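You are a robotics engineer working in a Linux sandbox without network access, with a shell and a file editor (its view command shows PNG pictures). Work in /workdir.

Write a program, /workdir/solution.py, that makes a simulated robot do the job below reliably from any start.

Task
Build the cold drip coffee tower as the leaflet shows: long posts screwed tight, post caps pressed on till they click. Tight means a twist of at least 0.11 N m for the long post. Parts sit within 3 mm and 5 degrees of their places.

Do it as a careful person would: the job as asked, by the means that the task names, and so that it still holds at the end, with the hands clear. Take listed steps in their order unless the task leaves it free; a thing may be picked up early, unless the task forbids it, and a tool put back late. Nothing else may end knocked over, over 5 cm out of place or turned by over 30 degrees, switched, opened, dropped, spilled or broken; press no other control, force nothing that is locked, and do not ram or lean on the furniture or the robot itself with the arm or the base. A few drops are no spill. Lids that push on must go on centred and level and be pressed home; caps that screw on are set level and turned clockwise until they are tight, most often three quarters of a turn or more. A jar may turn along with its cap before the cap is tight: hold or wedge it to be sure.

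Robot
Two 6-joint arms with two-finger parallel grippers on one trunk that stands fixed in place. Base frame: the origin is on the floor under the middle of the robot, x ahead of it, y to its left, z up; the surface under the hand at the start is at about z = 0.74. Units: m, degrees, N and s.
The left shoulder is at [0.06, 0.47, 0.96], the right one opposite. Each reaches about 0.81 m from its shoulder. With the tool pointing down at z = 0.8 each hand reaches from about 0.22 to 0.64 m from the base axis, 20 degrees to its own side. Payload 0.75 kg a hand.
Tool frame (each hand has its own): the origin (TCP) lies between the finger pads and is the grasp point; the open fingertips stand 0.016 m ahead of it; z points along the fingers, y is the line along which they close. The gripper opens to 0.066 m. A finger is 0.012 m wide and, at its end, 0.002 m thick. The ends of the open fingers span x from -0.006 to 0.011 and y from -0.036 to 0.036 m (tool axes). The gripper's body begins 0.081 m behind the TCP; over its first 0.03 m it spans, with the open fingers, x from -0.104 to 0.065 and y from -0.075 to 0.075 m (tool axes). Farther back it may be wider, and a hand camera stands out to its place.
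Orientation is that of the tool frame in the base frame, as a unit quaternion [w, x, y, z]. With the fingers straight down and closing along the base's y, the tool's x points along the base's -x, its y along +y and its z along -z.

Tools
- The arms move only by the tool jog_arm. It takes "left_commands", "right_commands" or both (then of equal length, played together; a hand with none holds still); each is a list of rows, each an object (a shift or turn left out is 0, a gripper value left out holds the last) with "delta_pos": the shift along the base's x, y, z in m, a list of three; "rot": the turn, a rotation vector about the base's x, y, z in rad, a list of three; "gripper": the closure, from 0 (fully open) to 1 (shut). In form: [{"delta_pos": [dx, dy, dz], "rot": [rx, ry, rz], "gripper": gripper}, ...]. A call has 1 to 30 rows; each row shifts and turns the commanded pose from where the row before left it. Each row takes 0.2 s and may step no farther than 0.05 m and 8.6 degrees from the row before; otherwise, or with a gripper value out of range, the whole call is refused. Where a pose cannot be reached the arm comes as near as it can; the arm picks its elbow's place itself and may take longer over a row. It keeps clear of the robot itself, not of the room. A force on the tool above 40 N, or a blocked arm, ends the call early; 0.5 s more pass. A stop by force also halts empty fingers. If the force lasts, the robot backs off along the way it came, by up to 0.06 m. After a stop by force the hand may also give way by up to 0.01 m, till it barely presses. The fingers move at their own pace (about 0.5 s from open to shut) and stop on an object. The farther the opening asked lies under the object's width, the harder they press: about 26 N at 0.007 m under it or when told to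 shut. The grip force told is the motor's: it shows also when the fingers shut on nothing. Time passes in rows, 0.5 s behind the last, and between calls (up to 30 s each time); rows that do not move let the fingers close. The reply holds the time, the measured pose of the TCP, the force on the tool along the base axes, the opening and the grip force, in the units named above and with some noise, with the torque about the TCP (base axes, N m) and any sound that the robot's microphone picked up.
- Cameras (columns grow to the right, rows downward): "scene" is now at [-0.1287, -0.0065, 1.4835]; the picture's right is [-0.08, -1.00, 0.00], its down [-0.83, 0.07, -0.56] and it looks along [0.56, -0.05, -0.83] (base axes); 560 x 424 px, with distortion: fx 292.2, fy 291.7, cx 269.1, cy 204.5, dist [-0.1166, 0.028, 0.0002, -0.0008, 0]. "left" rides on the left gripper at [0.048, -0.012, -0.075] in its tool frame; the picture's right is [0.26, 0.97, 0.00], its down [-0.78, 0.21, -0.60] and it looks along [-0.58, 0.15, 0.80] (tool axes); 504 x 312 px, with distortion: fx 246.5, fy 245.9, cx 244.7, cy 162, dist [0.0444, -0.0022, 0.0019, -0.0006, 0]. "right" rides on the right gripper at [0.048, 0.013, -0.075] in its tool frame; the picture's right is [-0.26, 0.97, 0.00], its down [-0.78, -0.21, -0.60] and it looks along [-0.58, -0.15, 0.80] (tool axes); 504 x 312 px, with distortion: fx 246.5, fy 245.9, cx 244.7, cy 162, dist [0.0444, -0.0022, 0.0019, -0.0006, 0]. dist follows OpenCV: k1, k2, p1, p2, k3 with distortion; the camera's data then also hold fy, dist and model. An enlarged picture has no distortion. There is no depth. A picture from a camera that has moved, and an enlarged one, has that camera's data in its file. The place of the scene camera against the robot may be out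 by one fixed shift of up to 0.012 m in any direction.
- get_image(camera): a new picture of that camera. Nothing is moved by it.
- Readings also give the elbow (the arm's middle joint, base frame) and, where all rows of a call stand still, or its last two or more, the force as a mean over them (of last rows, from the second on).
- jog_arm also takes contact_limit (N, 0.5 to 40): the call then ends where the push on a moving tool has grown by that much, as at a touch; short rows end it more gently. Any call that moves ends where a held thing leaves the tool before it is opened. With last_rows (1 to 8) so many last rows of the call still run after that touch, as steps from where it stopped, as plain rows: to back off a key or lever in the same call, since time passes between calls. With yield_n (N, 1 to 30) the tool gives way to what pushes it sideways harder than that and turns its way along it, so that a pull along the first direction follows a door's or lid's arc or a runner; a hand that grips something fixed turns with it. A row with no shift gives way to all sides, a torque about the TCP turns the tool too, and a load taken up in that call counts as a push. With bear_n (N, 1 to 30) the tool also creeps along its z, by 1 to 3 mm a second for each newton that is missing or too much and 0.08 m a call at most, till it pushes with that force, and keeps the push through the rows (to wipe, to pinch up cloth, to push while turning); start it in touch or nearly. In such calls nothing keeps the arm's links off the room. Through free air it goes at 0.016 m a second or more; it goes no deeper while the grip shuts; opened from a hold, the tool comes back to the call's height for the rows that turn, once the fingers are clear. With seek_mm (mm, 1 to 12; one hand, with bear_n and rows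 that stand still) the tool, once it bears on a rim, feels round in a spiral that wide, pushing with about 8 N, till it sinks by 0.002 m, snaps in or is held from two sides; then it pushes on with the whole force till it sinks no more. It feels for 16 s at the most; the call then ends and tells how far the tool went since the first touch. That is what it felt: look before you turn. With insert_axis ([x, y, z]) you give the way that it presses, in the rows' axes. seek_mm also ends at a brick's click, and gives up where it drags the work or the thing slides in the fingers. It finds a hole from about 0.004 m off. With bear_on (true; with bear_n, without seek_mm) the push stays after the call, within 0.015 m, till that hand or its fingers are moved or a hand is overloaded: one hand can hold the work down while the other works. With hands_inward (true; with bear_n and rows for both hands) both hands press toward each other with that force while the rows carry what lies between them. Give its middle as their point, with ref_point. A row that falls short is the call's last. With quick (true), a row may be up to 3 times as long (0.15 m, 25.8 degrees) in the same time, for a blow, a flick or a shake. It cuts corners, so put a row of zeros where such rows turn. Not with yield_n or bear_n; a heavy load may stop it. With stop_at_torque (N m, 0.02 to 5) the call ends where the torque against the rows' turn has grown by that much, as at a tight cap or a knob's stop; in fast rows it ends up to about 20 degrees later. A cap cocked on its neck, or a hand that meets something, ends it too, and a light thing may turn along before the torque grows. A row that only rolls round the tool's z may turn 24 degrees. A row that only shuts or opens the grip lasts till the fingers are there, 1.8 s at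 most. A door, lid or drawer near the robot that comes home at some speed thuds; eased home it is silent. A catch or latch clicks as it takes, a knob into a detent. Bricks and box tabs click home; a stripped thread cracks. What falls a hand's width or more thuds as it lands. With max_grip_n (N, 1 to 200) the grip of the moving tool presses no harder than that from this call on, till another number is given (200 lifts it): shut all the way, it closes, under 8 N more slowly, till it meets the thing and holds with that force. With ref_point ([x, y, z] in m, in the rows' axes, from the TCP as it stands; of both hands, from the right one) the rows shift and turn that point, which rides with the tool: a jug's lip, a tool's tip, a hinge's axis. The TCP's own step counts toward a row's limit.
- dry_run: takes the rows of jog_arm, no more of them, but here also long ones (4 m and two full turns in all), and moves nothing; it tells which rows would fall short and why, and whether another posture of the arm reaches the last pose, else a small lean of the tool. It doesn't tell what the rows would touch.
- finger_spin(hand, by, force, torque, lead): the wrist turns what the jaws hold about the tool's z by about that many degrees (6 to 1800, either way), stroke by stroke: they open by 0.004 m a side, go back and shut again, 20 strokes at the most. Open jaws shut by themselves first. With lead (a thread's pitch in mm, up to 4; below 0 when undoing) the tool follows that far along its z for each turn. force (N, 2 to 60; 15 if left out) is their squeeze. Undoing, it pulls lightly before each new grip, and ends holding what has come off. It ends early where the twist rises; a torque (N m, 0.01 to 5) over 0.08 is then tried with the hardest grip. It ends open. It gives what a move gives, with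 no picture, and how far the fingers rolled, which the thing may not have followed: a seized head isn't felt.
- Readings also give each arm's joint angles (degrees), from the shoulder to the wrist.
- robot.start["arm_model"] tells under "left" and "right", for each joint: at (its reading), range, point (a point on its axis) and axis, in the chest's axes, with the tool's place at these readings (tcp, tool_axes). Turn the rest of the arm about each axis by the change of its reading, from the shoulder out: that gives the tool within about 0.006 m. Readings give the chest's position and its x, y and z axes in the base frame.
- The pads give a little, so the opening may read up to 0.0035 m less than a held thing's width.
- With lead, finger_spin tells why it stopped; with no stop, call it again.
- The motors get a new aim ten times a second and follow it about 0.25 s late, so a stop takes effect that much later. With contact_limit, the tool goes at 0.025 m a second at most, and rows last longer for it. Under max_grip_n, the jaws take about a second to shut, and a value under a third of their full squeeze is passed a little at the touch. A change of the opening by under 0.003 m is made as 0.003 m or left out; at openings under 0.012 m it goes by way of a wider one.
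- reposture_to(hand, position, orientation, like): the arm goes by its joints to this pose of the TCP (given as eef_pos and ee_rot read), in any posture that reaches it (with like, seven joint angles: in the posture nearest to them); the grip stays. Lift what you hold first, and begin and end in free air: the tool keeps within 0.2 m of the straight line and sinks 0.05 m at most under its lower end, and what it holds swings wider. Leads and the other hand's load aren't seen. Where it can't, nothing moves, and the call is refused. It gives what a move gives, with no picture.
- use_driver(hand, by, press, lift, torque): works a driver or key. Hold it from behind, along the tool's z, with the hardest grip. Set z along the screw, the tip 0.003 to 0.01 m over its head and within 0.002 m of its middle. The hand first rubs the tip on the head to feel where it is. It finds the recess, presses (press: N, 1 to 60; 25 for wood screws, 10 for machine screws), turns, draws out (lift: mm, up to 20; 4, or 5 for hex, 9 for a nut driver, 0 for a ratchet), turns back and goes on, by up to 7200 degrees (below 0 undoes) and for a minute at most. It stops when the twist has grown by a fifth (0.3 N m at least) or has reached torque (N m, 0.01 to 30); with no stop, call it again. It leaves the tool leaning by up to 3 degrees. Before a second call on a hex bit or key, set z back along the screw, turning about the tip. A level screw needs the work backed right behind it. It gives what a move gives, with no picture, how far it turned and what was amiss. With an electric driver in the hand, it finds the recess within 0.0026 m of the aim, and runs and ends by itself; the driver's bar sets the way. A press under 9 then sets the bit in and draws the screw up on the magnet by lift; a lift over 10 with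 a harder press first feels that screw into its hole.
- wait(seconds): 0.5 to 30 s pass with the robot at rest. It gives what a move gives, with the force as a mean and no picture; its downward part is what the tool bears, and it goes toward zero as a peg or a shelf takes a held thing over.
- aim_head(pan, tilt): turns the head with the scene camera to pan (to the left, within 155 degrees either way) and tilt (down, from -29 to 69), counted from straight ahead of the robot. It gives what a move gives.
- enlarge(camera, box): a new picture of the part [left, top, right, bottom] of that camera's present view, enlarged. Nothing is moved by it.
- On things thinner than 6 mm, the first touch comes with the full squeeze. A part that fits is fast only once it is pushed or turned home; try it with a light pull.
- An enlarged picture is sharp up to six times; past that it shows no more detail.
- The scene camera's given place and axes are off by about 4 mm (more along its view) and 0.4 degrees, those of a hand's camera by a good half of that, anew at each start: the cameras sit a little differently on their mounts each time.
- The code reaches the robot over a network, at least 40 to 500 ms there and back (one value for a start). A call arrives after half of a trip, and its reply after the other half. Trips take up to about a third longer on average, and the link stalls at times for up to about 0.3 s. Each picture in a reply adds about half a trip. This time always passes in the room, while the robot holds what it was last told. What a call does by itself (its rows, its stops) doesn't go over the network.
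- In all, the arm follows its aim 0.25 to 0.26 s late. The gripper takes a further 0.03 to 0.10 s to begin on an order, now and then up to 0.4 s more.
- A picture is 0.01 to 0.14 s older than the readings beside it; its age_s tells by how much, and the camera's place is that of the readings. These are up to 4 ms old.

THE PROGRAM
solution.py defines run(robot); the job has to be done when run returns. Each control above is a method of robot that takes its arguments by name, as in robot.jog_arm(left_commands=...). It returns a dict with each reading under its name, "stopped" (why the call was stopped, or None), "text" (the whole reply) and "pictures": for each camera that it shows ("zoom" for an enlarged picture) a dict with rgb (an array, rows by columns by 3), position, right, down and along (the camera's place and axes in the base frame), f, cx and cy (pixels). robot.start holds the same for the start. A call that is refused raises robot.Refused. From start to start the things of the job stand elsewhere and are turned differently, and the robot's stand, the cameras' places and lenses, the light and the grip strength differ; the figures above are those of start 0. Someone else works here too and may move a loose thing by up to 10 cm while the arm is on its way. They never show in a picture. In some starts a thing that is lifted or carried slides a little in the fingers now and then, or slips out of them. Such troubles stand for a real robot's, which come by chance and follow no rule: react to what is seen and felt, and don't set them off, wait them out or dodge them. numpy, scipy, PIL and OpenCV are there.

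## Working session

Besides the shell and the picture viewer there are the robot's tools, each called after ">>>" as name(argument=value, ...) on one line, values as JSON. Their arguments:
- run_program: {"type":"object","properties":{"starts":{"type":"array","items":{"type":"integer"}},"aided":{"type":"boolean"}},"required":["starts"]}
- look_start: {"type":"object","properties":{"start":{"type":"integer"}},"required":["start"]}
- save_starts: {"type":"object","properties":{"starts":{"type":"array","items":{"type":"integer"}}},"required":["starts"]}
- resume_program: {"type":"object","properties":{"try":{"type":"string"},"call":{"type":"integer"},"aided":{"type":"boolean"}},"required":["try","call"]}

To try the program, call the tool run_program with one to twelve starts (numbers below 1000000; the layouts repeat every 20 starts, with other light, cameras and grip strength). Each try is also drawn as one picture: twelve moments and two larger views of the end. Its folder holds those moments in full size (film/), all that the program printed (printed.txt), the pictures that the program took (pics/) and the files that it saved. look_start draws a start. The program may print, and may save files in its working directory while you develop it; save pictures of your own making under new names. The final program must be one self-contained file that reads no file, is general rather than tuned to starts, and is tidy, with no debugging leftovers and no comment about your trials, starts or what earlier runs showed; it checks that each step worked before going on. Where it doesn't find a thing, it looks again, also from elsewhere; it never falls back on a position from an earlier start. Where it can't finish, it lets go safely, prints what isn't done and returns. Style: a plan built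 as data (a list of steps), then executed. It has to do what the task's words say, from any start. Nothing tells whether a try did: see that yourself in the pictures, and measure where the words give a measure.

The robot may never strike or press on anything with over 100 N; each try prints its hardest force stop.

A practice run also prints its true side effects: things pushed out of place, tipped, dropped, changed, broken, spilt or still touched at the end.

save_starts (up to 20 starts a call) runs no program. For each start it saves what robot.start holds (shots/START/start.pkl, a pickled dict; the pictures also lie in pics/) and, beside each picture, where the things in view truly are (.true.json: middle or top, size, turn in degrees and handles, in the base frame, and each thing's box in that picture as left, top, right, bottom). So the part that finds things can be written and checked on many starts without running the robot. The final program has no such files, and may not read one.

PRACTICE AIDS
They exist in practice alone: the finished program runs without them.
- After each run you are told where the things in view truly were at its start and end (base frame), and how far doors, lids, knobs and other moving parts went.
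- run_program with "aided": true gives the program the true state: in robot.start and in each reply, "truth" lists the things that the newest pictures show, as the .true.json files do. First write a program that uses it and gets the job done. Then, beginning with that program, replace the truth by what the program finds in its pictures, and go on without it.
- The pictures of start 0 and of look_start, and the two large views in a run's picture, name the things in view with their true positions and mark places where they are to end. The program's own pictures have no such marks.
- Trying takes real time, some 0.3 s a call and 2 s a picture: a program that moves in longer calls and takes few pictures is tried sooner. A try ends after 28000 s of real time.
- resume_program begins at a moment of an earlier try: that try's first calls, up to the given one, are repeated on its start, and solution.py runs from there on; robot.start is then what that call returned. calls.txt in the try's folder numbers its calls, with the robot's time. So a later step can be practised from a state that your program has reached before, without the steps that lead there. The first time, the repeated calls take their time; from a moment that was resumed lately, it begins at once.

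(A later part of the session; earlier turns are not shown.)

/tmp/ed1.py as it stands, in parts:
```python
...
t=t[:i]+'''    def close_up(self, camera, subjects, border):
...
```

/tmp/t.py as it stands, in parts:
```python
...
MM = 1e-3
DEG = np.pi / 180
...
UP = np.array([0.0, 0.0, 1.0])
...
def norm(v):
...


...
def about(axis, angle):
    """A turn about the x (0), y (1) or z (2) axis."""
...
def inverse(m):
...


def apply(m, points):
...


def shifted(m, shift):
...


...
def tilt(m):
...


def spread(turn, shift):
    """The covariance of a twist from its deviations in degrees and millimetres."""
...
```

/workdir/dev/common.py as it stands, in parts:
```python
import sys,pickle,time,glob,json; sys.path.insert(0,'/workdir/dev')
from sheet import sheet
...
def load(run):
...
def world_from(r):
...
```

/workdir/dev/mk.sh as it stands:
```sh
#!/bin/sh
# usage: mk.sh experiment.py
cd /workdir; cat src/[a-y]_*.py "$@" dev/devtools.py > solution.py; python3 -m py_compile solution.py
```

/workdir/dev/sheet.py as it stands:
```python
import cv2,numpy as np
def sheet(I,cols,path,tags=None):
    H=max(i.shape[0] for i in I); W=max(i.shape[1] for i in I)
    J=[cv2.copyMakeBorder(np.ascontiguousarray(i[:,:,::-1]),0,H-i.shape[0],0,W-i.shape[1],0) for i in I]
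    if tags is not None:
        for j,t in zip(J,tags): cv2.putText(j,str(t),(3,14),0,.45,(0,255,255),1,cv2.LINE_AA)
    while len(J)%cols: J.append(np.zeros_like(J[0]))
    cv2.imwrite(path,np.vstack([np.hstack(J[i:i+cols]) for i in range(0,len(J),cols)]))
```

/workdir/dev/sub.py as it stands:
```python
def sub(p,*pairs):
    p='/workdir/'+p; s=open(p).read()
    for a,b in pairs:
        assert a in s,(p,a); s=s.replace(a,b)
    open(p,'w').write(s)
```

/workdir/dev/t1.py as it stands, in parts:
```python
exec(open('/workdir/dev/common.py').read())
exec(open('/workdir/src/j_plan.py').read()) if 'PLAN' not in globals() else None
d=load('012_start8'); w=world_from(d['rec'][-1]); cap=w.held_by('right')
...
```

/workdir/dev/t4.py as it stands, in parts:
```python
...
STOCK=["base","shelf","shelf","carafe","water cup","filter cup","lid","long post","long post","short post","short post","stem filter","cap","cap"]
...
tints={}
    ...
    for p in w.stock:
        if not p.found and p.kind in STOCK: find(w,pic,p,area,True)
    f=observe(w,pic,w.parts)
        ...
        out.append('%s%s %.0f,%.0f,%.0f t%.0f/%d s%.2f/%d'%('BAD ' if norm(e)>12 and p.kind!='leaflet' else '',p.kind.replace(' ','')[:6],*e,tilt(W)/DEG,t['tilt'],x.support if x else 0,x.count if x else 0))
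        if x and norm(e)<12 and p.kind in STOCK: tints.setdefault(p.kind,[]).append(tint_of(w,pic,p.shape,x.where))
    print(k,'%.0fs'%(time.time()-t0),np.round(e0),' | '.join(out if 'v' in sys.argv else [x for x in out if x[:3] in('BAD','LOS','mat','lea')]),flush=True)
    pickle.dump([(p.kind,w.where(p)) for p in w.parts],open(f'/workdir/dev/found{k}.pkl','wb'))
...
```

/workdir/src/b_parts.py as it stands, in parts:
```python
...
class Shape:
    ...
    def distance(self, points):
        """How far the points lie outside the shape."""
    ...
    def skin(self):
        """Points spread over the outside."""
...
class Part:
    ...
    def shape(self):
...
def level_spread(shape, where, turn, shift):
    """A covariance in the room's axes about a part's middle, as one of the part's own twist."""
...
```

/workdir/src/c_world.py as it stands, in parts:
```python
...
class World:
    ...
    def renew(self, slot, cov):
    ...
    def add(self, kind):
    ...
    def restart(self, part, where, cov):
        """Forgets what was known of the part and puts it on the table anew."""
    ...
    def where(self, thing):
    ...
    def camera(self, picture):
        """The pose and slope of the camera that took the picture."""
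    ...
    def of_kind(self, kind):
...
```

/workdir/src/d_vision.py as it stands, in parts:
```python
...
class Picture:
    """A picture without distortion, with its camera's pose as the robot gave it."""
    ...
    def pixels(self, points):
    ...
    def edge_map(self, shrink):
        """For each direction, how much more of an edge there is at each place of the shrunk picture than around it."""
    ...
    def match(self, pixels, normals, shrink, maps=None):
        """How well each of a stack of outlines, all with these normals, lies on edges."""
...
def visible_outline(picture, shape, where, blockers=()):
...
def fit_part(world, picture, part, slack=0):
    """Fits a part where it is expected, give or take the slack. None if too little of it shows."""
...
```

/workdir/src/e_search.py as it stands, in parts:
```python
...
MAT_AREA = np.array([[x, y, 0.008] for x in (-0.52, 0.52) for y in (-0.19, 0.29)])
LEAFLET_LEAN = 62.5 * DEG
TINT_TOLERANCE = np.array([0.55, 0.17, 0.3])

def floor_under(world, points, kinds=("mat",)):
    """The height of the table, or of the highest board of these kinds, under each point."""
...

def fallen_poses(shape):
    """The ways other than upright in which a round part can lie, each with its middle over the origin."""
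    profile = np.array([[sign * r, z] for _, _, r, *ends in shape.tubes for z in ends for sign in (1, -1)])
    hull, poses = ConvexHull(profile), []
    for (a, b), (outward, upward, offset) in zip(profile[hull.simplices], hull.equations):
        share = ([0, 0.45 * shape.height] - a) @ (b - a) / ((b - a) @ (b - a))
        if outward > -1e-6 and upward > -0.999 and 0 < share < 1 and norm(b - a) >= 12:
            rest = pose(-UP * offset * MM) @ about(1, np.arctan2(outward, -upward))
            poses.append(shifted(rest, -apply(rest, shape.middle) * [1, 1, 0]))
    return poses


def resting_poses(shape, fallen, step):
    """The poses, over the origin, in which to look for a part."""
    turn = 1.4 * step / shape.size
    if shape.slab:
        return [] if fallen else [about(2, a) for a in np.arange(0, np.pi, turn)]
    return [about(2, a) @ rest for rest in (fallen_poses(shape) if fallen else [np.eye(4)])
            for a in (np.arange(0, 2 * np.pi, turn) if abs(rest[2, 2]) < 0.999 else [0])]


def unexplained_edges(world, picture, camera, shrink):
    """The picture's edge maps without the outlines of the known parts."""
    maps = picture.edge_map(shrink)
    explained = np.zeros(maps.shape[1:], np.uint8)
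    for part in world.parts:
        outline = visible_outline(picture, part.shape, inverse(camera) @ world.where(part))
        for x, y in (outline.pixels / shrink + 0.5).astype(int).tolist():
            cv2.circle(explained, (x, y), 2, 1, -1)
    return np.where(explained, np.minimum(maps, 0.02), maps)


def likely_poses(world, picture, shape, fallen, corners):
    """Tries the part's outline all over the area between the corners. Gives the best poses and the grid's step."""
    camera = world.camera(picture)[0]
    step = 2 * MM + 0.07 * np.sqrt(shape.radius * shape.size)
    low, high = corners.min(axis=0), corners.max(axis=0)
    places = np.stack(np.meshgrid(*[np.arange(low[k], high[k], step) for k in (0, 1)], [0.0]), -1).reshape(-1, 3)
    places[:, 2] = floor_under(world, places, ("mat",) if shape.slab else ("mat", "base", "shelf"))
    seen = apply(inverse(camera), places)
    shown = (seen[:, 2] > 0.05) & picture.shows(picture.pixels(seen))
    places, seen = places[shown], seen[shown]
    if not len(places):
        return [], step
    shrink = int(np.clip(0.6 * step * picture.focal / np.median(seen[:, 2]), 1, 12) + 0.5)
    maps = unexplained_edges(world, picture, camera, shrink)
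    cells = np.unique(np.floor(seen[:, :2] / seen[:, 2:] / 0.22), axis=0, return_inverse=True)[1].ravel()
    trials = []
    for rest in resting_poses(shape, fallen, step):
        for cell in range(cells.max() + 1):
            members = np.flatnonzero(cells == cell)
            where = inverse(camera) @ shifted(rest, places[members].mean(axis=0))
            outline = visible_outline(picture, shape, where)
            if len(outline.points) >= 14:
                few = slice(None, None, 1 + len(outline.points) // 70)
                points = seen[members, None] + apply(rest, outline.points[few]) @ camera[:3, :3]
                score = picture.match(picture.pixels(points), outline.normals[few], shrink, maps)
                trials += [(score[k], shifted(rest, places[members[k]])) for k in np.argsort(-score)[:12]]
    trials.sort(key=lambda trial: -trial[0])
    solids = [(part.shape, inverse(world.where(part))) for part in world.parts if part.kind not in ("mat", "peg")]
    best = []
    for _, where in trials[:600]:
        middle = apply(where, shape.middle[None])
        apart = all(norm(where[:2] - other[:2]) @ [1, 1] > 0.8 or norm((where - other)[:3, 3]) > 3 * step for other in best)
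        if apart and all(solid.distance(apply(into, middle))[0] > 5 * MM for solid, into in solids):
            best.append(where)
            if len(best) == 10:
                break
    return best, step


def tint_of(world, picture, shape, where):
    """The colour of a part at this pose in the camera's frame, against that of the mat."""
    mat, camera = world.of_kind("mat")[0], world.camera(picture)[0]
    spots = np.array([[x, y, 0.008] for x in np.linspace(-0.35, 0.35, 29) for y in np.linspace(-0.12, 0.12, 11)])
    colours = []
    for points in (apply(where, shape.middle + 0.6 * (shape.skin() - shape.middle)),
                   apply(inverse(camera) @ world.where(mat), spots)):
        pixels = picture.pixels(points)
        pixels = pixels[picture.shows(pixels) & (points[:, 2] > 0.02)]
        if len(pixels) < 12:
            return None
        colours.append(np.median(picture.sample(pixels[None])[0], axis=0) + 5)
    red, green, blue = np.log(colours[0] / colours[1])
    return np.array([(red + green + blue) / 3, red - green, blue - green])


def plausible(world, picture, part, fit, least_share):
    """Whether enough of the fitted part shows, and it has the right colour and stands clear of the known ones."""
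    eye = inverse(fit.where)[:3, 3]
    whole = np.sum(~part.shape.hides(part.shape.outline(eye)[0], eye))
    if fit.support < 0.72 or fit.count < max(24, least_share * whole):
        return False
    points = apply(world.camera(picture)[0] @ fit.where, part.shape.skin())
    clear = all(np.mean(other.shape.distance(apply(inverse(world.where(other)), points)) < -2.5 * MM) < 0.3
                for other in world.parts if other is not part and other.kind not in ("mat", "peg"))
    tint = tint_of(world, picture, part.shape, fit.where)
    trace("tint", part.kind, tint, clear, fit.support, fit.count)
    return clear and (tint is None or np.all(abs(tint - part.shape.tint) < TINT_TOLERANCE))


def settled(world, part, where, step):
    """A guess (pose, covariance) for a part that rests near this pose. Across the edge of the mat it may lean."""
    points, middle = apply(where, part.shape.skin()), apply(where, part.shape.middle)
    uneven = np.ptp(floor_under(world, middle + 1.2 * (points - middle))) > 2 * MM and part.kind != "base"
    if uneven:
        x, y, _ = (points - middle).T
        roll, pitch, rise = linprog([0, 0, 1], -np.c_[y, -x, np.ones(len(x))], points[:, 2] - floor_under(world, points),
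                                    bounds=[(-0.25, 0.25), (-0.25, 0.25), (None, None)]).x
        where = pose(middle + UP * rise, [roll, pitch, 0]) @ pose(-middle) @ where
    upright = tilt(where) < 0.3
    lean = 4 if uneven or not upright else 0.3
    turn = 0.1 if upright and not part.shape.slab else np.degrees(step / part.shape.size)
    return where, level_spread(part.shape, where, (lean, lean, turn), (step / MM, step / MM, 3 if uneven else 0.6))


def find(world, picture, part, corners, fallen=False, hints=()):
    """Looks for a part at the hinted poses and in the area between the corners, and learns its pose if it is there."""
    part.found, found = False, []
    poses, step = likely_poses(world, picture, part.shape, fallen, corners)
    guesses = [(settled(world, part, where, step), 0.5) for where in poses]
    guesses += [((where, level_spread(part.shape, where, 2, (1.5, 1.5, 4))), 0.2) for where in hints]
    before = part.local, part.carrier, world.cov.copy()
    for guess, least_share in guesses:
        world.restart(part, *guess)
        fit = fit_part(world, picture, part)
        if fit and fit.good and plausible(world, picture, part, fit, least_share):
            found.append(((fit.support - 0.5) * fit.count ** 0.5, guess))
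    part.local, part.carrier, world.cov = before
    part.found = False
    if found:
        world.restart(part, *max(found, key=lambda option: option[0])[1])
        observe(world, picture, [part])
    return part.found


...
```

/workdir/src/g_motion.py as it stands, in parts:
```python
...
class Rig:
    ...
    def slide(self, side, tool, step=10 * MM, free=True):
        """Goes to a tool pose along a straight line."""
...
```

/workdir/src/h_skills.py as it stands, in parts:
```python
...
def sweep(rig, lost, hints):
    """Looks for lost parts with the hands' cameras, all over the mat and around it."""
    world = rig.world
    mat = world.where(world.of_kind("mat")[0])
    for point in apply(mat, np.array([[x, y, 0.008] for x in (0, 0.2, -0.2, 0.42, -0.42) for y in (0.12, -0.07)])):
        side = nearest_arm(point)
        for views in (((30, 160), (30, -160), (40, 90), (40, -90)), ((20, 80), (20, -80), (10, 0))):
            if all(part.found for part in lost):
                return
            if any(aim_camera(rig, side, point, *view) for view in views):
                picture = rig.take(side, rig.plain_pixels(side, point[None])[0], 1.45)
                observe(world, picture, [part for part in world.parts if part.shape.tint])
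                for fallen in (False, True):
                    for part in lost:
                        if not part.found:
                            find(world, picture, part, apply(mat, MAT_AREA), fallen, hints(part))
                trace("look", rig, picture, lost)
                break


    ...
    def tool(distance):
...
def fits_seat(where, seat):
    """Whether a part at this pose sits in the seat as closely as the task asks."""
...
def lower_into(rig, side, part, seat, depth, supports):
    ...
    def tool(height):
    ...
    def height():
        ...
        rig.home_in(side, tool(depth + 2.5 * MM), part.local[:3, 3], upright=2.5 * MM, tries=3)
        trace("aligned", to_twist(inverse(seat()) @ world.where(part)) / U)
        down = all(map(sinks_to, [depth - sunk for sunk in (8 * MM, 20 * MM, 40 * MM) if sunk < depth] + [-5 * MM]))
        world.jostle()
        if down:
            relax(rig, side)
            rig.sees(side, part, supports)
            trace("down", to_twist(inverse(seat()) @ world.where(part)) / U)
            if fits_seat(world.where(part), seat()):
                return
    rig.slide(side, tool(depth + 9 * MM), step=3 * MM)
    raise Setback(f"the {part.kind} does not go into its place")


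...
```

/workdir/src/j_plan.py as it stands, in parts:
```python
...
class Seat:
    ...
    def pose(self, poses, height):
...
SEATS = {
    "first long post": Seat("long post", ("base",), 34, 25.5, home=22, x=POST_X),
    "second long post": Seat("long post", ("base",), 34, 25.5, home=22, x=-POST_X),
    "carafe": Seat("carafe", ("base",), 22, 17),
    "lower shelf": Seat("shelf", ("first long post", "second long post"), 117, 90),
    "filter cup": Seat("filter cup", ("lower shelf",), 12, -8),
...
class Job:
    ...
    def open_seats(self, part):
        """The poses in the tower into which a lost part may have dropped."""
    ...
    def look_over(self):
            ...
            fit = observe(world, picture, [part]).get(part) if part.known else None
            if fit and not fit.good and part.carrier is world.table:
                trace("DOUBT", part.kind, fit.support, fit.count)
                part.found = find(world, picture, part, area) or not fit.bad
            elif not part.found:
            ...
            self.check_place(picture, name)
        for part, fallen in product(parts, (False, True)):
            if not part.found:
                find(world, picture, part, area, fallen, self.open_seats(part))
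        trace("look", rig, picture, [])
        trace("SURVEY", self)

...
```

```bash
cd /workdir; cat > /tmp/ed3.py <<'E'
import sys; sys.path.insert(0,'/workdir/dev')
from sub import sub
S='src/'
sub(S+'h_skills.py',
('''            if fits_seat(world.where(part), seat()):
                return
    rig.slide(side, tool(depth + 9 * MM), step=3 * MM)
''','''            if fits_seat(world.where(part), seat()):
                return
        rig.slide(side, shifted(world.where(side), UP * (depth + 6 * MM - height())), step=3 * MM)
'''),
('''                for fallen in (False, True):
                    for part in lost:
                        if not part.found:
                            find(world, picture, part, apply(mat, MAT_AREA), fallen, hints(part))
''','''                for attitude, part in product(ATTITUDES, lost):
                    if not part.found:
                        find(world, picture, part, apply(mat, MAT_AREA), attitude, hints(part))
'''))
sub(S+'j_plan.py',
('''        for part, fallen in product(parts, (False, True)):
            if not part.found:
                find(world, picture, part, area, fallen, self.open_seats(part))
''','''        for attitude, part in product(ATTITUDES, parts):
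            if not part.found:
                find(world, picture, part, area, attitude, self.open_seats(part))
'''))
sub(S+'e_search.py',
('TINT_TOLERANCE =','ATTITUDES = ("standing", "lying", "leaning")\nTINT_TOLERANCE ='),
('''def fallen_poses(shape):
    """The ways other than upright in which a round part can lie, each with its middle over the origin."""
''','''def on_floor(shape, turn):
    """The pose of a shape that is turned like this, with its middle over the origin and its lowest point at z = 0."""
    return shifted(turn, -np.r_[apply(turn, shape.middle)[:2], apply(turn, shape.skin())[:, 2].min()])


def fallen_poses(shape):
    """The ways other than upright in which a round part can lie."""
'''),
('''    for (a, b), (outward, upward, offset) in zip(''','''    for (a, b), (outward, upward, _) in zip('''),
('''            rest = pose(-UP * offset * MM) @ about(1, np.arctan2(outward, -upward))
            poses.append(shifted(rest, -apply(rest, shape.middle) * [1, 1, 0]))
''','''            poses.append(on_floor(shape, about(1, np.arctan2(outward, -upward))))
'''),
('''def resting_poses(shape, fallen, step):
    """The poses, over the origin, in which to look for a part."""
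    turn = 1.4 * step / shape.size
    if shape.slab:
        return [] if fallen else [about(2, a) for a in np.arange(0, np.pi, turn)]
    return [about(2, a) @ rest for rest in (fallen_poses(shape) if fallen else [np.eye(4)])
            for a in (np.arange(0, 2 * np.pi, turn) if abs(rest[2, 2]) < 0.999 else [0])]
''','''def resting_poses(shape, attitude, step):
    """The poses, over the origin, in which to look for a part that stands, lies or leans on something."""
    if attitude == "standing":
        rests = [np.eye(4)]
    elif attitude == "lying":
        rests = [] if shape.slab else fallen_poses(shape)
    else:
        pitches = (-32, -18, -8, 8, 18, 32) if shape.slab else (18, 40, 60, 75, 110, 125)
        rests = [on_floor(shape, about(1, pitch * DEG)) for pitch in pitches]
    turns = np.arange(0, np.pi if shape.slab else 2 * np.pi, 1.4 * step / shape.size)
    return [about(2, a) @ rest for rest in rests for a in (turns if shape.slab or abs(rest[2, 2]) < 0.999 else [0])]
'''),
('def likely_poses(world, picture, shape, fallen, corners):','def likely_poses(world, picture, shape, attitude, corners):'),
('''    places[:, 2] = floor_under(world, places, ("mat",) if shape.slab else ("mat", "base", "shelf"))
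''','''    places[:, 2] = floor_under(world, places, ("mat",) if attitude == "leaning" else ("mat", "base", "shelf"))
'''),
('resting_poses(shape, fallen, step):\n        for cell','resting_poses(shape, attitude, step):\n        for cell'),
('''def find(world, picture, part, corners, fallen=False, hints=()):''','''def find(world, picture, part, corners, attitude="standing", hints=()):'''),
('''    part.found, found = False, []
    poses, step = likely_poses(world, picture, part.shape, fallen, corners)
    guesses = [(settled(world, part, where, step), 0.5) for where in poses]
''','''    part.found, found = False, []
    poses, step = likely_poses(world, picture, part.shape, attitude, corners)
    poses = [where if where[:3, 0] @ part.local[:3, 0] > 0 else where @ about(2, np.pi) for where in poses]
    guesses = [(settled(world, part, where, step, attitude), 0.5) for where in poses]
'''),
('''def settled(world, part, where, step):
    """A guess (pose, covariance) for a part that rests near this pose. Across the edge of the mat it may lean."""
''','''def settled(world, part, where, step, attitude):
    """A guess (pose, covariance) for a part that rests near this pose. Across the edge of the mat it may lean."""
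    if attitude == "leaning":
        return where, level_spread(part.shape, where, 7, 1.3 * step / MM)
'''))
E
python3 /tmp/ed3.py; cat > dev/t11.py <<'E'
# search for lost parts in recorded pictures: t11.py RUN kind call...
from common import *
cv2.setNumThreads(1)
T=[]
def trace(what,*a):
    if what=='tint': T.append(a)
run,kind=sys.argv[1:3]; d=load(run); calls=[int(c) for c in sys.argv[3:]]
for r in d['rec']:
    if not (r['call'] in calls or len(calls)==2 and calls[0]<=r['call']<=calls[1]): continue
    big=f'/workdir/runs/{run}/ov/%03d_raw.png'%r['call']
    import os
    rgb=cv2.imread(big if os.path.exists(big) else d['raw'][r['call']])[:,:,::-1].copy()
    pic=Picture('scene',rgb,r['cam'],r['focal'],r['centre'])
    parts=[x for x in r['parts']]; ks=[i for i,x in enumerate(parts) if x[0]==kind]
    if ks and len(ks)==sum(s.kind==kind for s in SEATS.values()): parts.pop(ks[-1] if kind!='long post' else int(os.environ.get('IX',ks[-1])))
    w=world_from(dict(r,parts=parts)); w.renew(w.camera_error['scene'],spread(.05,.2))
    if r['camera']!='scene':
        w.reading[r['camera']]=r['cam']@inverse(r['given'])@r['reading'][r['camera']]
        _rb=robot_blocks; rb=lambda world,camera,c=r['camera']:_rb(world,c)
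    p=w.add(kind); area=apply(w.where(w.of_kind('mat')[0]),MAT_AREA); out=[]
    keep=robot_blocks
    if r['camera']!='scene': robot_blocks=rb
    for att in ATTITUDES:
        t0=time.time(); T.clear(); ok=find(w,pic,p,area,att)
        out.append('%s %.0fs %s'%(att,time.time()-t0,[(round(float(t[3]),2),t[4]) for t in T]))
        if ok: out.append('FOUND %s tilt %.0f'%(np.round(apply(w.where(p),p.shape.middle)/MM),tilt(w.where(p))/DEG)); break
    robot_blocks=keep
    print(r['call'],r['camera'],*out,flush=True)
E
cd dev; (timeout 500 python3 t11.py 015_start2 "stem filter" 440 502 > /tmp/a1 2>&1 & timeout 500 python3 t11.py 015_start6 "long post" 186 233 > /tmp/a2 2>&1; wait); cut -c1-230 /tmp/a1 /tmp/a2
```

```text
440 scene standing 1s [] lying 9s [] FOUND [306.  96. 754.] tilt 97
443 left standing 0s [] lying 2s [] leaning 9s []
446 left standing 0s [] lying 2s [] leaning 10s []
449 left standing 0s [] lying 3s [] leaning 12s []
454 left standing 0s [] lying 2s [] leaning 13s []
457 left standing 0s [] lying 2s [] leaning 12s []
458 scene standing 1s [] lying 2s [] leaning 6s []
460 left standing 0s [] lying 2s [] leaning 13s []
461 scene standing 1s [] lying 1s [] leaning 6s []
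468 left standing 0s [] lying 2s [] leaning 9s []
477 scene standing 1s [] lying 8s [] leaning 49s [] FOUND [ 653. -170.  767.] tilt 131
480 left standing 0s [] lying 2s [] leaning 9s []
484 right standing 0s [] lying 2s [] leaning 10s []
486 right standing 0s [] lying 2s [] leaning 10s []
489 left standing 0s [] lying 2s [] leaning 12s []
491 left standing 0s [] lying 2s [] leaning 10s []
495 right standing 0s [] lying 2s [] leaning 7s []
497 right standing 0s [] lying 1s [] leaning 8s []
500 left standing 0s [] lying 2s [] leaning 12s []
502 left standing 0s [] lying 2s [] leaning 10s []
191 scene standing 1s [] lying 11s [] leaning 60s []
194 right standing 0s [] lying 2s [] leaning 8s []
195 scene standing 0s [] lying 3s [] leaning 20s []
208 scene standing 1s [] lying 9s [] leaning 61s []
210 right standing 0s [] lying 2s [] leaning 13s []
212 right standing 0s [] lying 2s [] leaning 12s []
214 right standing 0s [] lying 2s [] leaning 14s []
216 right standing 0s [] lying 4s [] leaning 18s []
220 left standing 0s [] lying 2s [] leaning 16s []
222 left standing 0s [] lying 2s [] leaning 12s []
226 right standing 0s [] lying 2s [] leaning 11s []
228 right standing 0s [] lying 2s [] leaning 11s []
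231 left standing 0s [] lying 3s [] leaning 12s []
233 left standing 0s [] lying 2s [] leaning 10s []
```

```bash
cd /workdir; python3 - <<'E'
import cv2,numpy as np
a=cv2.imread('runs/015_start2/ov/477.jpg'); b=cv2.imread('runs/015_start6/ov/191.jpg'); print(a.shape,b.shape)
cv2.imwrite('pics/a.png',np.vstack([cv2.resize(i,(1500,int(i.shape[0]*1500/i.shape[1])),interpolation=cv2.INTER_AREA) for i in (a,b)]))
E
```

```text
(760, 2080, 3) (760, 2080, 3)
```

View /workdir/pics/a.png

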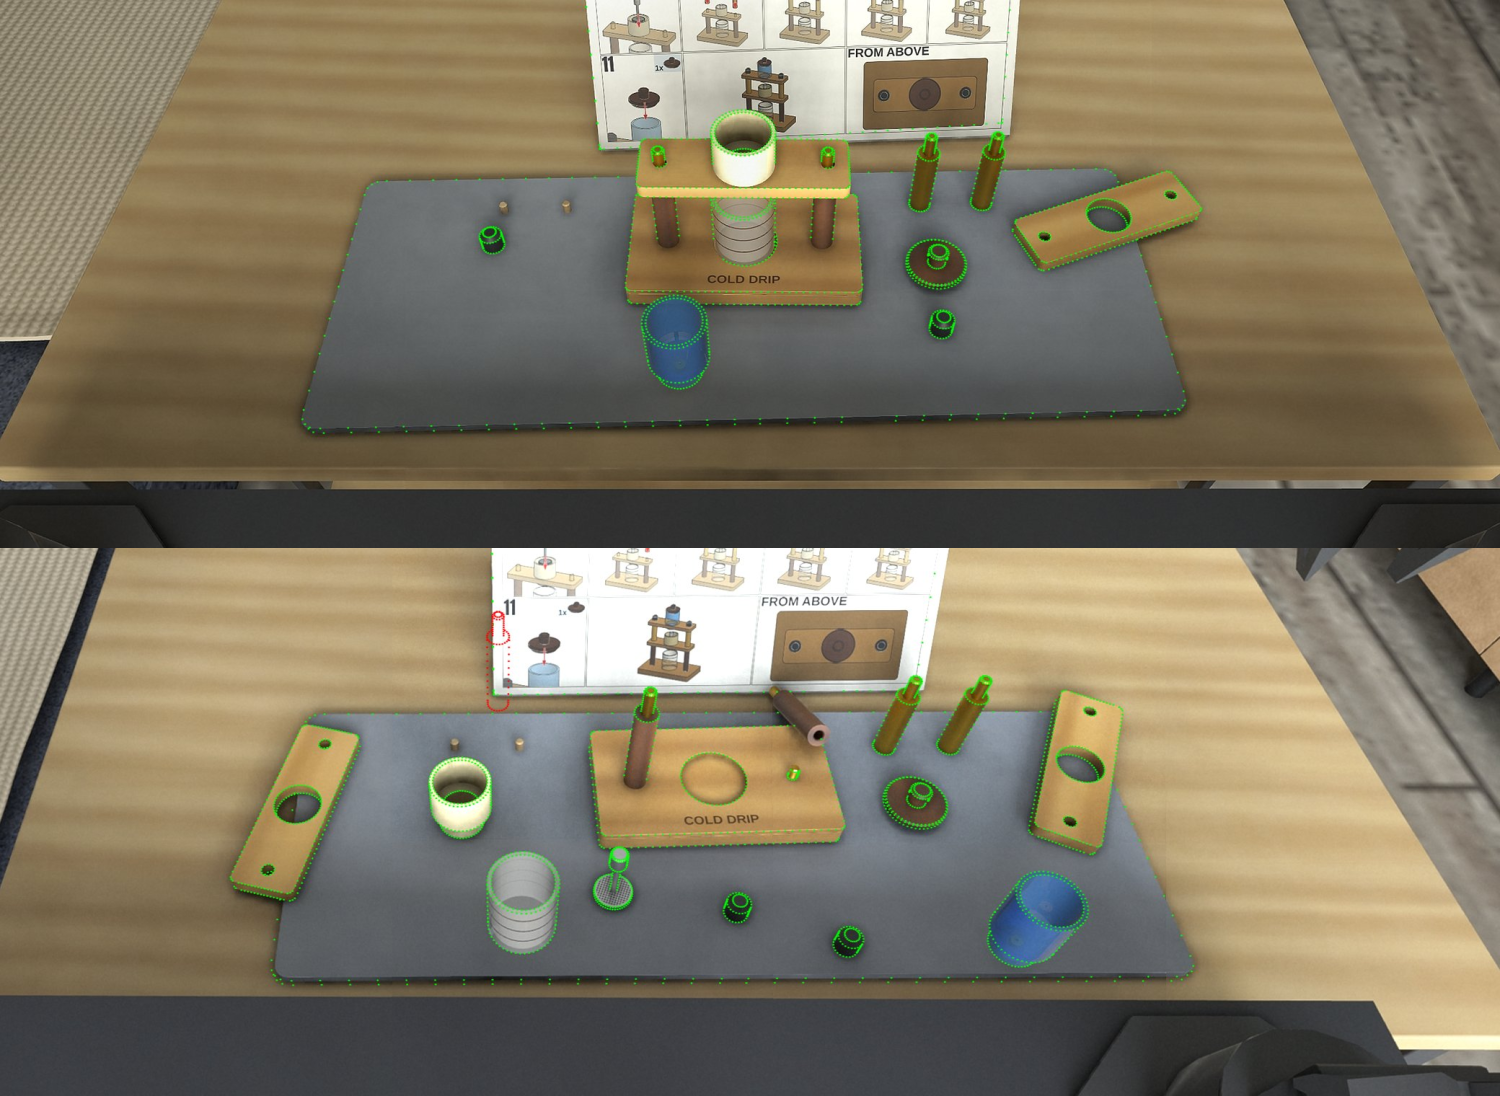

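```bash
cd /workdir; cat > /tmp/ed4.py <<'E'
import sys; sys.path.insert(0,'/workdir/dev')
from sub import sub
S='src/'
sub(S+'e_search.py',
('''    """The picture's edge maps without the outlines of the known parts."""
    maps = picture.edge_map(shrink)
    explained = np.zeros(maps.shape[1:], np.uint8)
    for part in world.parts:
        outline = visible_outline(picture, part.shape, inverse(camera) @ world.where(part))
        for x, y in (outline.pixels / shrink + 0.5).astype(int).tolist():
            cv2.circle(explained, (x, y), 2, 1, -1)
    return np.where(explained, np.minimum(maps, 0.02), maps)
''','''    """The picture's edge maps without the outlines of the known parts and the drawings on the leaflet."""
    maps = picture.edge_map(shrink)
    explained = np.zeros(maps.shape[1:], np.uint8)
    for part in world.parts:
        where = inverse(camera) @ world.where(part)
        outline = visible_outline(picture, part.shape, where)
        dashes = outline.normals @ [[0, 1], [-1, 0]] * 0.035 * part.shape.size * picture.focal
        dashes /= apply(where, outline.points)[:, 2:]
        ends = np.stack([outline.pixels - dashes, outline.pixels + dashes], axis=1)
        cv2.polylines(explained, list((ends / shrink + 0.5).astype(np.int32)), False, 1, 3)
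        if part.kind == "leaflet":
            rim = apply(where, part.shape.edge_points * 1.02)
            cv2.fillConvexPoly(explained, cv2.convexHull((picture.pixels(rim) / shrink).astype(np.int32)), 1)
    return np.where(explained, np.minimum(maps, 0.02), maps)
'''),
('''    maps = unexplained_edges(world, picture, camera, shrink)
    cells =''','''    maps = unexplained_edges(world, picture, camera, shrink)
    busy = cv2.GaussianBlur(np.maximum(maps.max(axis=0) - 0.03, 0), (0, 0), 0.4 * shape.size / step)
    spots = picture.pixels(seen + shape.middle @ camera[:3, :3]) / shrink
    lively = np.argsort(-cv2.remap(busy, spots[None].astype(np.float32), None, cv2.INTER_LINEAR)[0])[:LIKELY_PLACES]
    places, seen = places[lively], seen[lively]
    cells ='''),
('TINT_TOLERANCE =','LIKELY_PLACES = 4000\nTINT_TOLERANCE ='))
E
python3 /tmp/ed4.py; cd dev; sed -i "s#^from common import \*#exec(open('/workdir/dev/common.py').read())#" t11.py; sed -i "s#_rb=robot_blocks; rb=#_rb=keep=robot_blocks; rb=#" t11.py; (timeout 500 python3 t11.py 015_start2 "stem filter" 440 502 > /tmp/a1 2>&1 & timeout 500 python3 t11.py 015_start6 "long post" 186 233 > /tmp/a2 2>&1; wait); cut -c1-230 /tmp/a1 /tmp/a2
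```

```text
Traceback (most recent call last):
  File "/workdir/dev/t11.py", line 24, in <module>
    t0=time.time(); T.clear(); ok=find(w,pic,p,area,att)
                                  ~~~~^^^^^^^^^^^^^^^^^^
  File "/workdir/src/e_search.py", line 162, in find
    poses, step = likely_poses(world, picture, part.shape, attitude, corners)
                  ~~~~~~~~~~~~^^^^^^^^^^^^^^^^^^^^^^^^^^^^^^^^^^^^^^^^^^^^^^^
  File "/workdir/src/e_search.py", line 85, in likely_poses
    lively = np.argsort(-cv2.remap(busy, spots[None].astype(np.float32), None, cv2.INTER_LINEAR)[0])[:LIKELY_PLACES]
                         ~~~~~~~~~^^^^^^^^^^^^^^^^^^^^^^^^^^^^^^^^^^^^^^^^^^^^^^^^^^^^^^^^^^^^^^
cv2.error: OpenCV(4.12.0) /io/opencv/modules/imgproc/src/imgwarp.cpp:1713: error: (-215:Assertion failed) dst.cols < SHRT_MAX && dst.rows < SHRT_MAX && src.cols < SHRT_MAX && src.rows < SHRT_MAX in function 'remap'

Traceback (most recent call last):
  File "/workdir/dev/t11.py", line 24, in <module>
    t0=time.time(); T.clear(); ok=find(w,pic,p,area,att)
                                  ~~~~^^^^^^^^^^^^^^^^^^
  File "/workdir/src/e_search.py", line 162, in find
    poses, step = likely_poses(world, picture, part.shape, attitude, corners)
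                  ~~~~~~~~~~~~^^^^^^^^^^^^^^^^^^^^^^^^^^^^^^^^^^^^^^^^^^^^^^^
  File "/workdir/src/e_search.py", line 85, in likely_poses
    lively = np.argsort(-cv2.remap(busy, spots[None].astype(np.float32), None, cv2.INTER_LINEAR)[0])[:LIKELY_PLACES]
                         ~~~~~~~~~^^^^^^^^^^^^^^^^^^^^^^^^^^^^^^^^^^^^^^^^^^^^^^^^^^^^^^^^^^^^^^
cv2.error: OpenCV(4.12.0) /io/opencv/modules/imgproc/src/imgwarp.cpp:1713: error: (-215:Assertion failed) dst.cols < SHRT_MAX && dst.rows < SHRT_MAX && src.cols < SHRT_MAX && src.rows < SHRT_MAX in function 'remap'
```

```bash
cd /workdir; cat > /tmp/ed5.py <<'E'
import sys; sys.path.insert(0,'/workdir/dev')
from sub import sub
sub('src/e_search.py',
('''    busy = cv2.GaussianBlur(np.maximum(maps.max(axis=0) - 0.03, 0), (0, 0), 0.4 * shape.size / step)
    spots = picture.pixels(seen + shape.middle @ camera[:3, :3]) / shrink
    lively = np.argsort(-cv2.remap(busy, spots[None].astype(np.float32), None, cv2.INTER_LINEAR)[0])[:LIKELY_PLACES]
    places, seen = places[lively], seen[lively]
''','''    if attitude != "standing":
        busy = cv2.GaussianBlur(np.maximum(maps.max(axis=0) - 0.03, 0), (0, 0), 0.7 * shape.size / step)
        x, y = (picture.pixels(seen) / shrink).astype(int).T
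        busiest = np.argsort(-busy[y, x])[:LIKELY_PLACES]
        places, seen = places[busiest], seen[busiest]
'''))
E
python3 /tmp/ed5.py; cd dev; (timeout 500 python3 t11.py 015_start2 "stem filter" 440 502 > /tmp/a1 2>&1 & timeout 500 python3 t11.py 015_start6 "long post" 186 233 > /tmp/a2 2>&1; wait); cut -c1-230 /tmp/a1 /tmp/a2
```

```text
440 scene standing 1s [] lying 2s [(0.81, 209), (0.83, 211)] FOUND [311.  98. 755.] tilt 96
443 left standing 0s [] lying 2s [] leaning 9s []
446 left standing 0s [] lying 2s [] leaning 9s []
449 left standing 0s [] lying 2s [] leaning 10s []
454 left standing 0s [] lying 2s [] leaning 9s []
457 left standing 0s [] lying 2s [] leaning 9s []
458 scene standing 1s [] lying 2s [] leaning 6s []
460 left standing 0s [] lying 2s [] leaning 10s []
461 scene standing 1s [] lying 2s [] leaning 6s []
468 left standing 0s [] lying 2s [] leaning 9s []
477 scene standing 1s [] lying 2s [] leaning 8s []
480 left standing 0s [] lying 2s [] leaning 10s []
484 right standing 1s [] lying 2s [] leaning 9s []
486 right standing 0s [] lying 2s [] leaning 9s []
489 left standing 0s [] lying 2s [] leaning 10s []
491 left standing 0s [] lying 2s [] leaning 11s []
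495 right standing 0s [] lying 2s [] leaning 9s []
497 right standing 0s [] lying 2s [] leaning 8s []
500 left standing 0s [] lying 2s [] leaning 8s []
502 left standing 0s [] lying 2s [] leaning 8s []
191 scene standing 1s [] lying 2s [] leaning 10s []
194 right standing 0s [] lying 2s [] leaning 8s []
195 scene standing 0s [] lying 1s [] leaning 8s []
208 scene standing 1s [] lying 2s [] leaning 11s []
210 right standing 0s [] lying 2s [] leaning 11s []
212 right standing 0s [] lying 2s [] leaning 12s []
214 right standing 0s [] lying 2s [] leaning 12s []
216 right standing 0s [] lying 2s [] leaning 10s []
220 left standing 0s [] lying 2s [] leaning 12s []
222 left standing 0s [] lying 3s [] leaning 12s []
226 right standing 0s [] lying 2s [] leaning 10s []
228 right standing 0s [] lying 2s [] leaning 11s []
231 left standing 0s [] lying 2s [] leaning 10s []
233 left standing 0s [] lying 2s [] leaning 11s [(0.75, 53)]
```

```bash
cd /workdir/dev; cat > /tmp/d.py <<'E'
exec(open('/workdir/dev/common.py').read())
run='015_start6'; d=load(run); r=[r for r in d['rec'] if r['call']==191][0]
pic=Picture('scene',cv2.imread(f'/workdir/runs/{run}/ov/191_raw.png')[:,:,::-1].copy(),r['cam'],r['focal'],r['centre'])
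print([(k,np.round(W[:3,3]/MM)) for k,W,c in r['parts'] if k in('long post','base')])
parts=[x for x in r['parts'] if not(x[0]=='long post' and x[1][1,3]<-.2)]
w=world_from(dict(r,parts=parts)); w.renew(w.camera_error['scene'],spread(.05,.2)); p=w.add('long post'); area=apply(w.where(w.of_kind('mat')[0]),MAT_AREA)
poses,step=likely_poses(w,pic,p.shape,'leaning',area); im=pic.rgb.copy()
for k,W in enumerate(poses):
    w.restart(p,*settled(w,p,W,step,'leaning')); f=fit_part(w,pic,p)
    print(np.round(apply(W,p.shape.middle)/MM),W[:3,2],f and (round(f.support,2),f.count,round(f.surprise,1),np.round(apply(r['cam']@f.where,p.shape.middle)/MM),(r['cam']@f.where)[:3,2]))
    if k<2:
      for x,y in visible_outline(pic,p.shape,f.where).pixels: cv2.circle(im,(int(x*16),int(y*16)),8,(0,255,0) if k else (255,0,0),-1,cv2.LINE_AA,4)
cv2.imwrite('/workdir/pics/a.png',cv2.resize(im[150:330,1000:1240,::-1],None,fx=4,fy=4,interpolation=cv2.INTER_CUBIC))
E
python3 /tmp/d.py
```

```text
[('base', array([ 421., -188.,  749.])), ('long post', array([ 419., -118.,  770.])), ('long post', array([ 432., -260.,  777.]))]
[413. -91. 800.] [-0.62  0.17  0.77] (np.float32(0.58), 82, np.float64(0.7), array([412., -90., 798.]), array([-0.6 ,  0.12,  0.79]))
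[ 413. -224.  800.] [-0.63  0.11  0.77] (np.float32(0.58), 80, np.float64(2.9), array([ 406., -235.,  801.]), array([-0.67, -0.03,  0.74]))
[ 191. -601.  777.] [ 0.21 -0.79 -0.57] (np.float32(0.66), 27, np.float64(1.0), array([ 192., -604.,  779.]), array([ 0.24, -0.81, -0.53]))
[ 661. -516.  765.] [-0.33 -0.91  0.26] (np.float32(0.46), 97, np.float64(0.4), array([ 659., -516.,  764.]), array([-0.3 , -0.92,  0.26]))
[ 509. -505.  786.] [ 0.58 -0.58 -0.57] (np.float32(0.57), 57, np.float64(0.4), array([ 508., -505.,  784.]), array([ 0.56, -0.57, -0.6 ]))
[ 638. -509.  764.] [ 0.24  0.91 -0.34] (np.float32(0.27), 102, np.float64(0.3), array([ 638., -508.,  763.]), array([ 0.25,  0.91, -0.33]))
[ 583. -546.  777.] [ 0.58 -0.58 -0.57] (np.float32(0.47), 58, np.float64(1.8), array([ 590., -541.,  772.]), array([ 0.53, -0.64, -0.56]))
[ 465. -494.  800.] [ 0.64 -0.06  0.77] (np.float32(0.42), 97, np.float64(1.5), array([ 461., -493.,  801.]), array([0.74, 0.04, 0.67]))
[ 642. -468.  777.] [ 0.58 -0.58 -0.57] (np.float32(0.51), 58, np.float64(0.3), array([ 641., -466.,  777.]), array([ 0.58, -0.57, -0.59]))
[ 649. -512.  765.] [-0.33 -0.91  0.26] (np.float32(0.44), 97, np.float64(0.6), array([ 650., -513.,  766.]), array([-0.36, -0.91,  0.19]))
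```

View /workdir/pics/a.png

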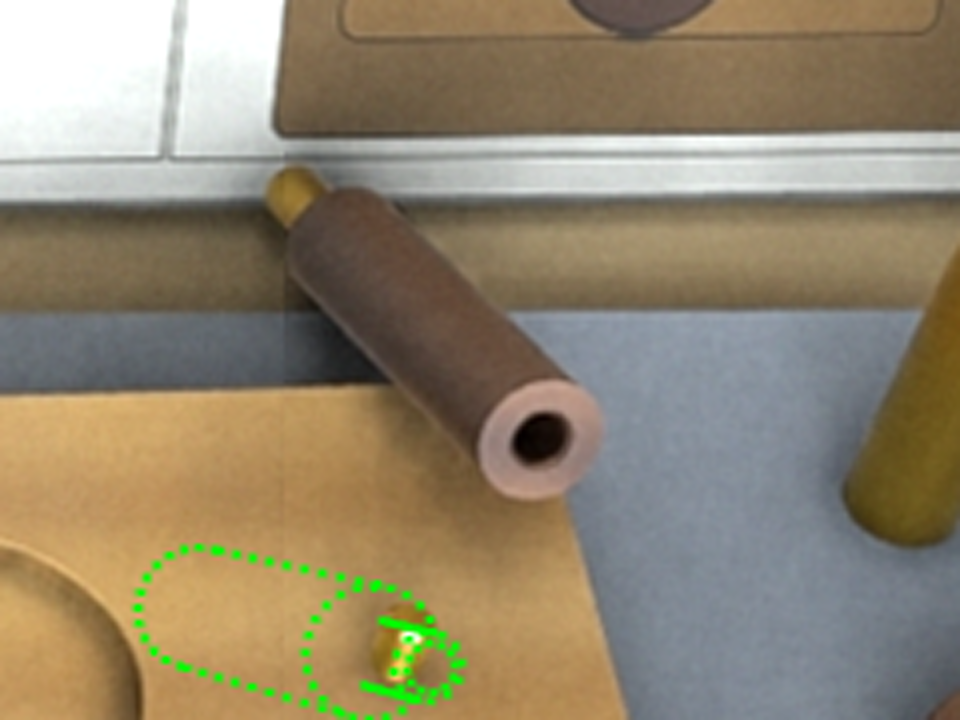

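```bash
cd /workdir; cat > /tmp/ed6.py <<'E'
import sys; sys.path.insert(0,'/workdir/dev')
from sub import sub
sub('src/e_search.py',
('''            if len(outline.points) >= 14:
                few = slice(None, None, 1 + len(outline.points) // 70)
                points = seen[members, None] + apply(rest, outline.points[few]) @ camera[:3, :3]
                score = picture.match(picture.pixels(points), outline.normals[few], shrink, maps)
''','''            if len(outline.points) >= FEW:
                spacing = 0.13 * shape.size * picture.focal / max(where[2, 3], 0.05)
                few = np.unique(outline.pixels // spacing @ [1, 1000], return_index=True)[1]
                points = seen[members, None] + apply(rest, outline.points[few]) @ camera[:3, :3]
                score = picture.match(picture.pixels(points), outline.normals[few], shrink, maps) * len(few) ** 0.5
'''),
('''        if apart and all(solid.distance(apply(into, middle))[0] > 5 * MM for solid, into in solids):
''','''        if (apart and all(solid.distance(apply(into, middle))[0] > 5 * MM for solid, into in solids)
                and has_its_tint(world, picture, shape, inverse(camera) @ where, 1.5)):
'''),
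('trials[:600]','trials[:1000]'),
('''def tint_of(world, picture, shape, where):
    """The colour of a part at this pose in the camera's frame, against that of the mat."""
''','''def has_its_tint(world, picture, shape, where, leniency=1.0):
    """Whether the colour of a part at this pose in the camera's frame, against that of the mat, may be the right one."""
'''),
('''        if len(pixels) < 12:
            return None
''','''        if len(pixels) < 12:
            return True
'''),
('''    return np.array([(red + green + blue) / 3, red - green, blue - green])
''','''    tint = np.array([(red + green + blue) / 3, red - green, blue - green])
    return np.all(abs(tint - shape.tint) < leniency * TINT_TOLERANCE)
'''),
('''    tint = tint_of(world, picture, part.shape, fit.where)
    trace("tint", part.kind, tint, clear, fit.support, fit.count)
    return clear and (tint is None or np.all(abs(tint - part.shape.tint) < TINT_TOLERANCE))
''','''    trace("tint", part.kind, None, clear, fit.support, fit.count)
    return clear and has_its_tint(world, picture, part.shape, fit.where)
'''),
('''    spots = np.array([[x, y, 0.008] for x in np.linspace(-0.35, 0.35, 29) for y in np.linspace(-0.12, 0.12, 11)])
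''',''),
('world.where(mat), spots)):','world.where(mat), MAT_SPOTS)):'),
('LEAFLET_LEAN =','MAT_SPOTS = np.array([[x, y, 0.008] for x in np.linspace(-0.35, 0.35, 29) for y in np.linspace(-0.12, 0.12, 11)])\nLEAFLET_LEAN ='))
sub('dev/t4.py',("        if x and norm(e)<12 and p.kind in STOCK: tints.setdefault(p.kind,[]).append(tint_of(w,pic,p.shape,x.where))\n",""),("find(w,pic,p,area,True)","find(w,pic,p,area,'lying')"))
E
python3 /tmp/ed6.py; cd dev; (timeout 500 python3 t11.py 015_start2 "stem filter" 440 477 999 > /tmp/a1 2>&1 & timeout 500 python3 t11.py 015_start6 "long post" 186 214 > /tmp/a2 2>&1; wait); cut -c1-230 /tmp/a1 /tmp/a2;  (timeout 280 python3 t4.py 0 1 2 3 4 > /tmp/a1 2>&1 & timeout 280 python3 t4.py 5 6 7 8 9 > /tmp/a2 2>&1; wait); cut -c1-230 /tmp/a1 /tmp/a2
```

```text
440 scene standing 1s [] lying 2s [(0.81, 209), (0.83, 211), (0.73, 202)] FOUND [311.  98. 755.] tilt 96
477 scene standing 1s [] lying 2s [] leaning 8s []
191 scene standing 1s [] lying 2s [] leaning 8s []
194 right standing 0s [] lying 2s [] leaning 8s [(0.86, 73), (0.77, 74)]
195 scene standing 0s [] lying 1s [] leaning 6s []
208 scene standing 1s [] lying 2s [] leaning 8s []
210 right standing 1s [] lying 2s [] leaning 10s [(0.84, 75), (0.74, 74)] FOUND [ 494. -271.  777.] tilt 117
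212 right standing 0s [] lying 2s [] leaning 10s []
214 right standing 0s [] lying 2s [] leaning 11s []
mat 0.26 leaflet 0.64 0 18s [ 9. -0. -0.] mat 0,0,-5 t0/0 s0.93/127 | leafle -22,-1,-0 t61/0 s1.00/48
mat 0.52 leaflet 0.19 1 17s [  0. -18.  -0.] mat 0,0,-5 t0/0 s0.89/116 | leafle -11,7,-1 t61/0 s0.96/57
mat 0.72 leaflet 0.7 2 20s [ 3. 10. -0.] mat 0,0,-5 t0/0 s0.95/123 | leafle -21,-1,-1 t60/0 s1.00/49
mat 0.3 leaflet 0.24 3 17s [ 9. -2. -0.] mat 0,0,-5 t0/0 s0.90/121 | leafle -22,2,-0 t61/0 s1.00/52
mat 0.62 leaflet 0.62 4 18s [14.  6. -0.] mat 0,0,-5 t0/0 s0.93/126 | leafle -24,-1,-0 t61/0 s0.85/48
mat 0.59 leaflet 0.67 5 17s [-3.  1. -0.] mat 0,0,-5 t0/0 s0.95/116 | leafle -21,0,-1 t62/0 s1.00/44
mat 0.23 leaflet 0.3 6 17s [ 10. -11.  -0.] mat 0,0,-5 t0/0 s0.90/118 | leafle -20,4,-0 t62/0 s0.98/53
mat 0.43 leaflet 0.63 7 19s [ 8.  5. -0.] mat 0,0,-5 t0/0 s0.93/111
mat 0.52 leaflet 0.58 8 17s [ 4.  3. -0.] mat 0,0,-5 t0/0 s0.89/121 | leafle -23,-1,-1 t61/0 s1.00/49
mat 0.41 leaflet 0.58 9 16s [ 8.  4. -0.] mat 0,0,-5 t0/0 s0.93/122 | leafle -12,0,-1 t63/0 s1.00/54
```

```bash
cd /workdir/dev; (timeout 550 python3 t6.py 0 1 2 3 4 > /tmp/a1 2>&1 & timeout 550 python3 t6.py 5 6 7 8 9 > /tmp/a2 2>&1; wait); cut -c1-330 /tmp/a1 /tmp/a2 | tail -30; cd ..; sh dev/mk.sh dev/x0.py
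```

```text
0 20s RELAY cap r c10.9 l30 [ 0.52 -0.02]>[ 0.29 -0.07]t0t5+1|longpo l c0.0 l0 |longpo l c1.9 l20 |carafe l c1.1 l10 |shelf r c1.1 l10 |filter l c1.6 l20 |stemfi l c4.8 l20 |shortp r c1.3 l30 |shortp r c0.0 l0 |shelf l c2.1 l30 |cap l c3.8 l10 |cap r c4.1 l20 |waterc r c1.1 l20 |lid r c2.8 l20 
1 15s longpo l c0.1 l10 |longpo l c3.0 l40 |carafe l c2.9 l40 |shelf r c1.1 l10 |filter l c2.2 l20 |stemfi r c4.0 l20 |shortp r c1.2 l30 |shortp r c0.0 l0 |shelf l c3.1 l40 |cap l c4.1 l20 |cap r c3.7 l10 |waterc r c0.8 l20 |lid r c2.5 l20 
2 18s longpo l c0.0 l0 |DRAG 12 lean 20|longpo l c1.9 l20 |carafe l c0.2 l10 |shelf l c1.8 l20 |filter l c1.4 l20 |RELAY stemfi l c27.1 l110 [0.58 0.36]>[0.46 0.36]t99|RELAY stemfi l c17.4 l75 [0.46 0.36]>[0.51 0.36]t0|stemfi l c4.3 l20 |shortp r c4.5 l40 |shortp r c0.2 l10 |shelf r c3.4 l40 |cap l c3.8 l10 |cap r c4.4 l20 |wate
3 16s longpo r c2.8 l40 |longpo r c7.0 l50 |carafe r c0.0 l0 |shelf r c0.1 l0 |filter r c2.0 l30 |stemfi r c3.1 l0 |shortp r c0.2 l10 |shortp r c0.0 l0 |RELAY shelf l c8.3 l0 [0.43 0.23]>[0.37 0.02]t0|shelf r c0.6 l0 |cap r c4.1 l20 |cap r c3.6 l0 |waterc r c0.2 l10 |lid r c1.2 l10 
4 16s longpo l c3.9 l40 |DRAG 19 lean 20|longpo l c0.1 l10 |carafe r c0.3 l10 |shelf r c1.4 l20 |filter l c2.1 l30 |stemfi r c4.2 l20 |shortp r c0.1 l10 |shortp r c1.2 l30 |shelf l c3.8 l30 |cap r c3.8 l10 t4+0|cap l c5.0 l30 |waterc r c1.3 l20 |lid r c2.7 l30 
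5 14s longpo l c5.1 l40 |DRAG 12 lean 20|longpo l c0.1 l10 |carafe r c2.0 l30 |shelf r c1.9 l20 |filter l c2.6 l30 |stemfi r c4.0 l20 |shortp r c0.1 l10 |shortp r c0.9 l20 |shelf l c3.3 l30 |cap r c3.8 l10 |cap l c4.2 l20 |waterc r c0.8 l20 |lid r c2.7 l20 
6 16s longpo r c0.3 l20 |longpo r c1.7 l20 |carafe r c0.0 l0 |shelf r c0.0 l0 |filter r c1.0 l10 |stemfi r c2.8 l0 |shortp r c0.0 l0 |shortp r c0.0 l0 |RELAY shelf l c5.0 l0 [0.41 0.18]>[0.3 0. ]t0|shelf r c0.0 l0 |cap r c3.4 l0 |cap r c3.5 l0 |waterc r c0.0 l0 |lid r c0.9 l0 
7 13s DRAG 44 lean 20|longpo l c3.3 l40 |RELAY longpo l c6.7 l20 [0.59 0.08]>[0.39 0.01]t0|longpo r c0.1 l10 |carafe r c0.0 l0 |shelf r c0.1 l0 |RELAY filter l c7.6 l10 [0.52 0.15]>[0.49 0.09]t0|filter r c2.6 l40 |stemfi r c7.7 l40 |shortp r c0.2 l10 |shortp r c0.0 l0 |FAIL upper shelf: there is no way to carry the shelf
8 16s longpo l c0.1 l10 |longpo l c3.0 l40 |carafe l c2.8 l40 |shelf r c1.9 l20 |filter l c2.0 l20 |stemfi r c4.7 l20 |shortp r c2.2 l30 |shortp r c0.1 l10 |shelf l c3.0 l40 |cap l c4.7 l30 |cap r c4.4 l20 |waterc l c1.0 l30 |lid r c2.9 l30 
9 14s longpo l c0.1 l10 |longpo l c3.1 l40 |carafe r c1.0 l10 |shelf r c1.1 l10 |filter r c1.8 l30 |stemfi l c5.8 l40 |shortp r c1.5 l30 |shortp r c0.1 l0 |shelf l c3.0 l40 |cap l c4.5 l20 |cap l c7.3 l40 |waterc r c0.7 l20 |lid r c2.3 l20 
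```

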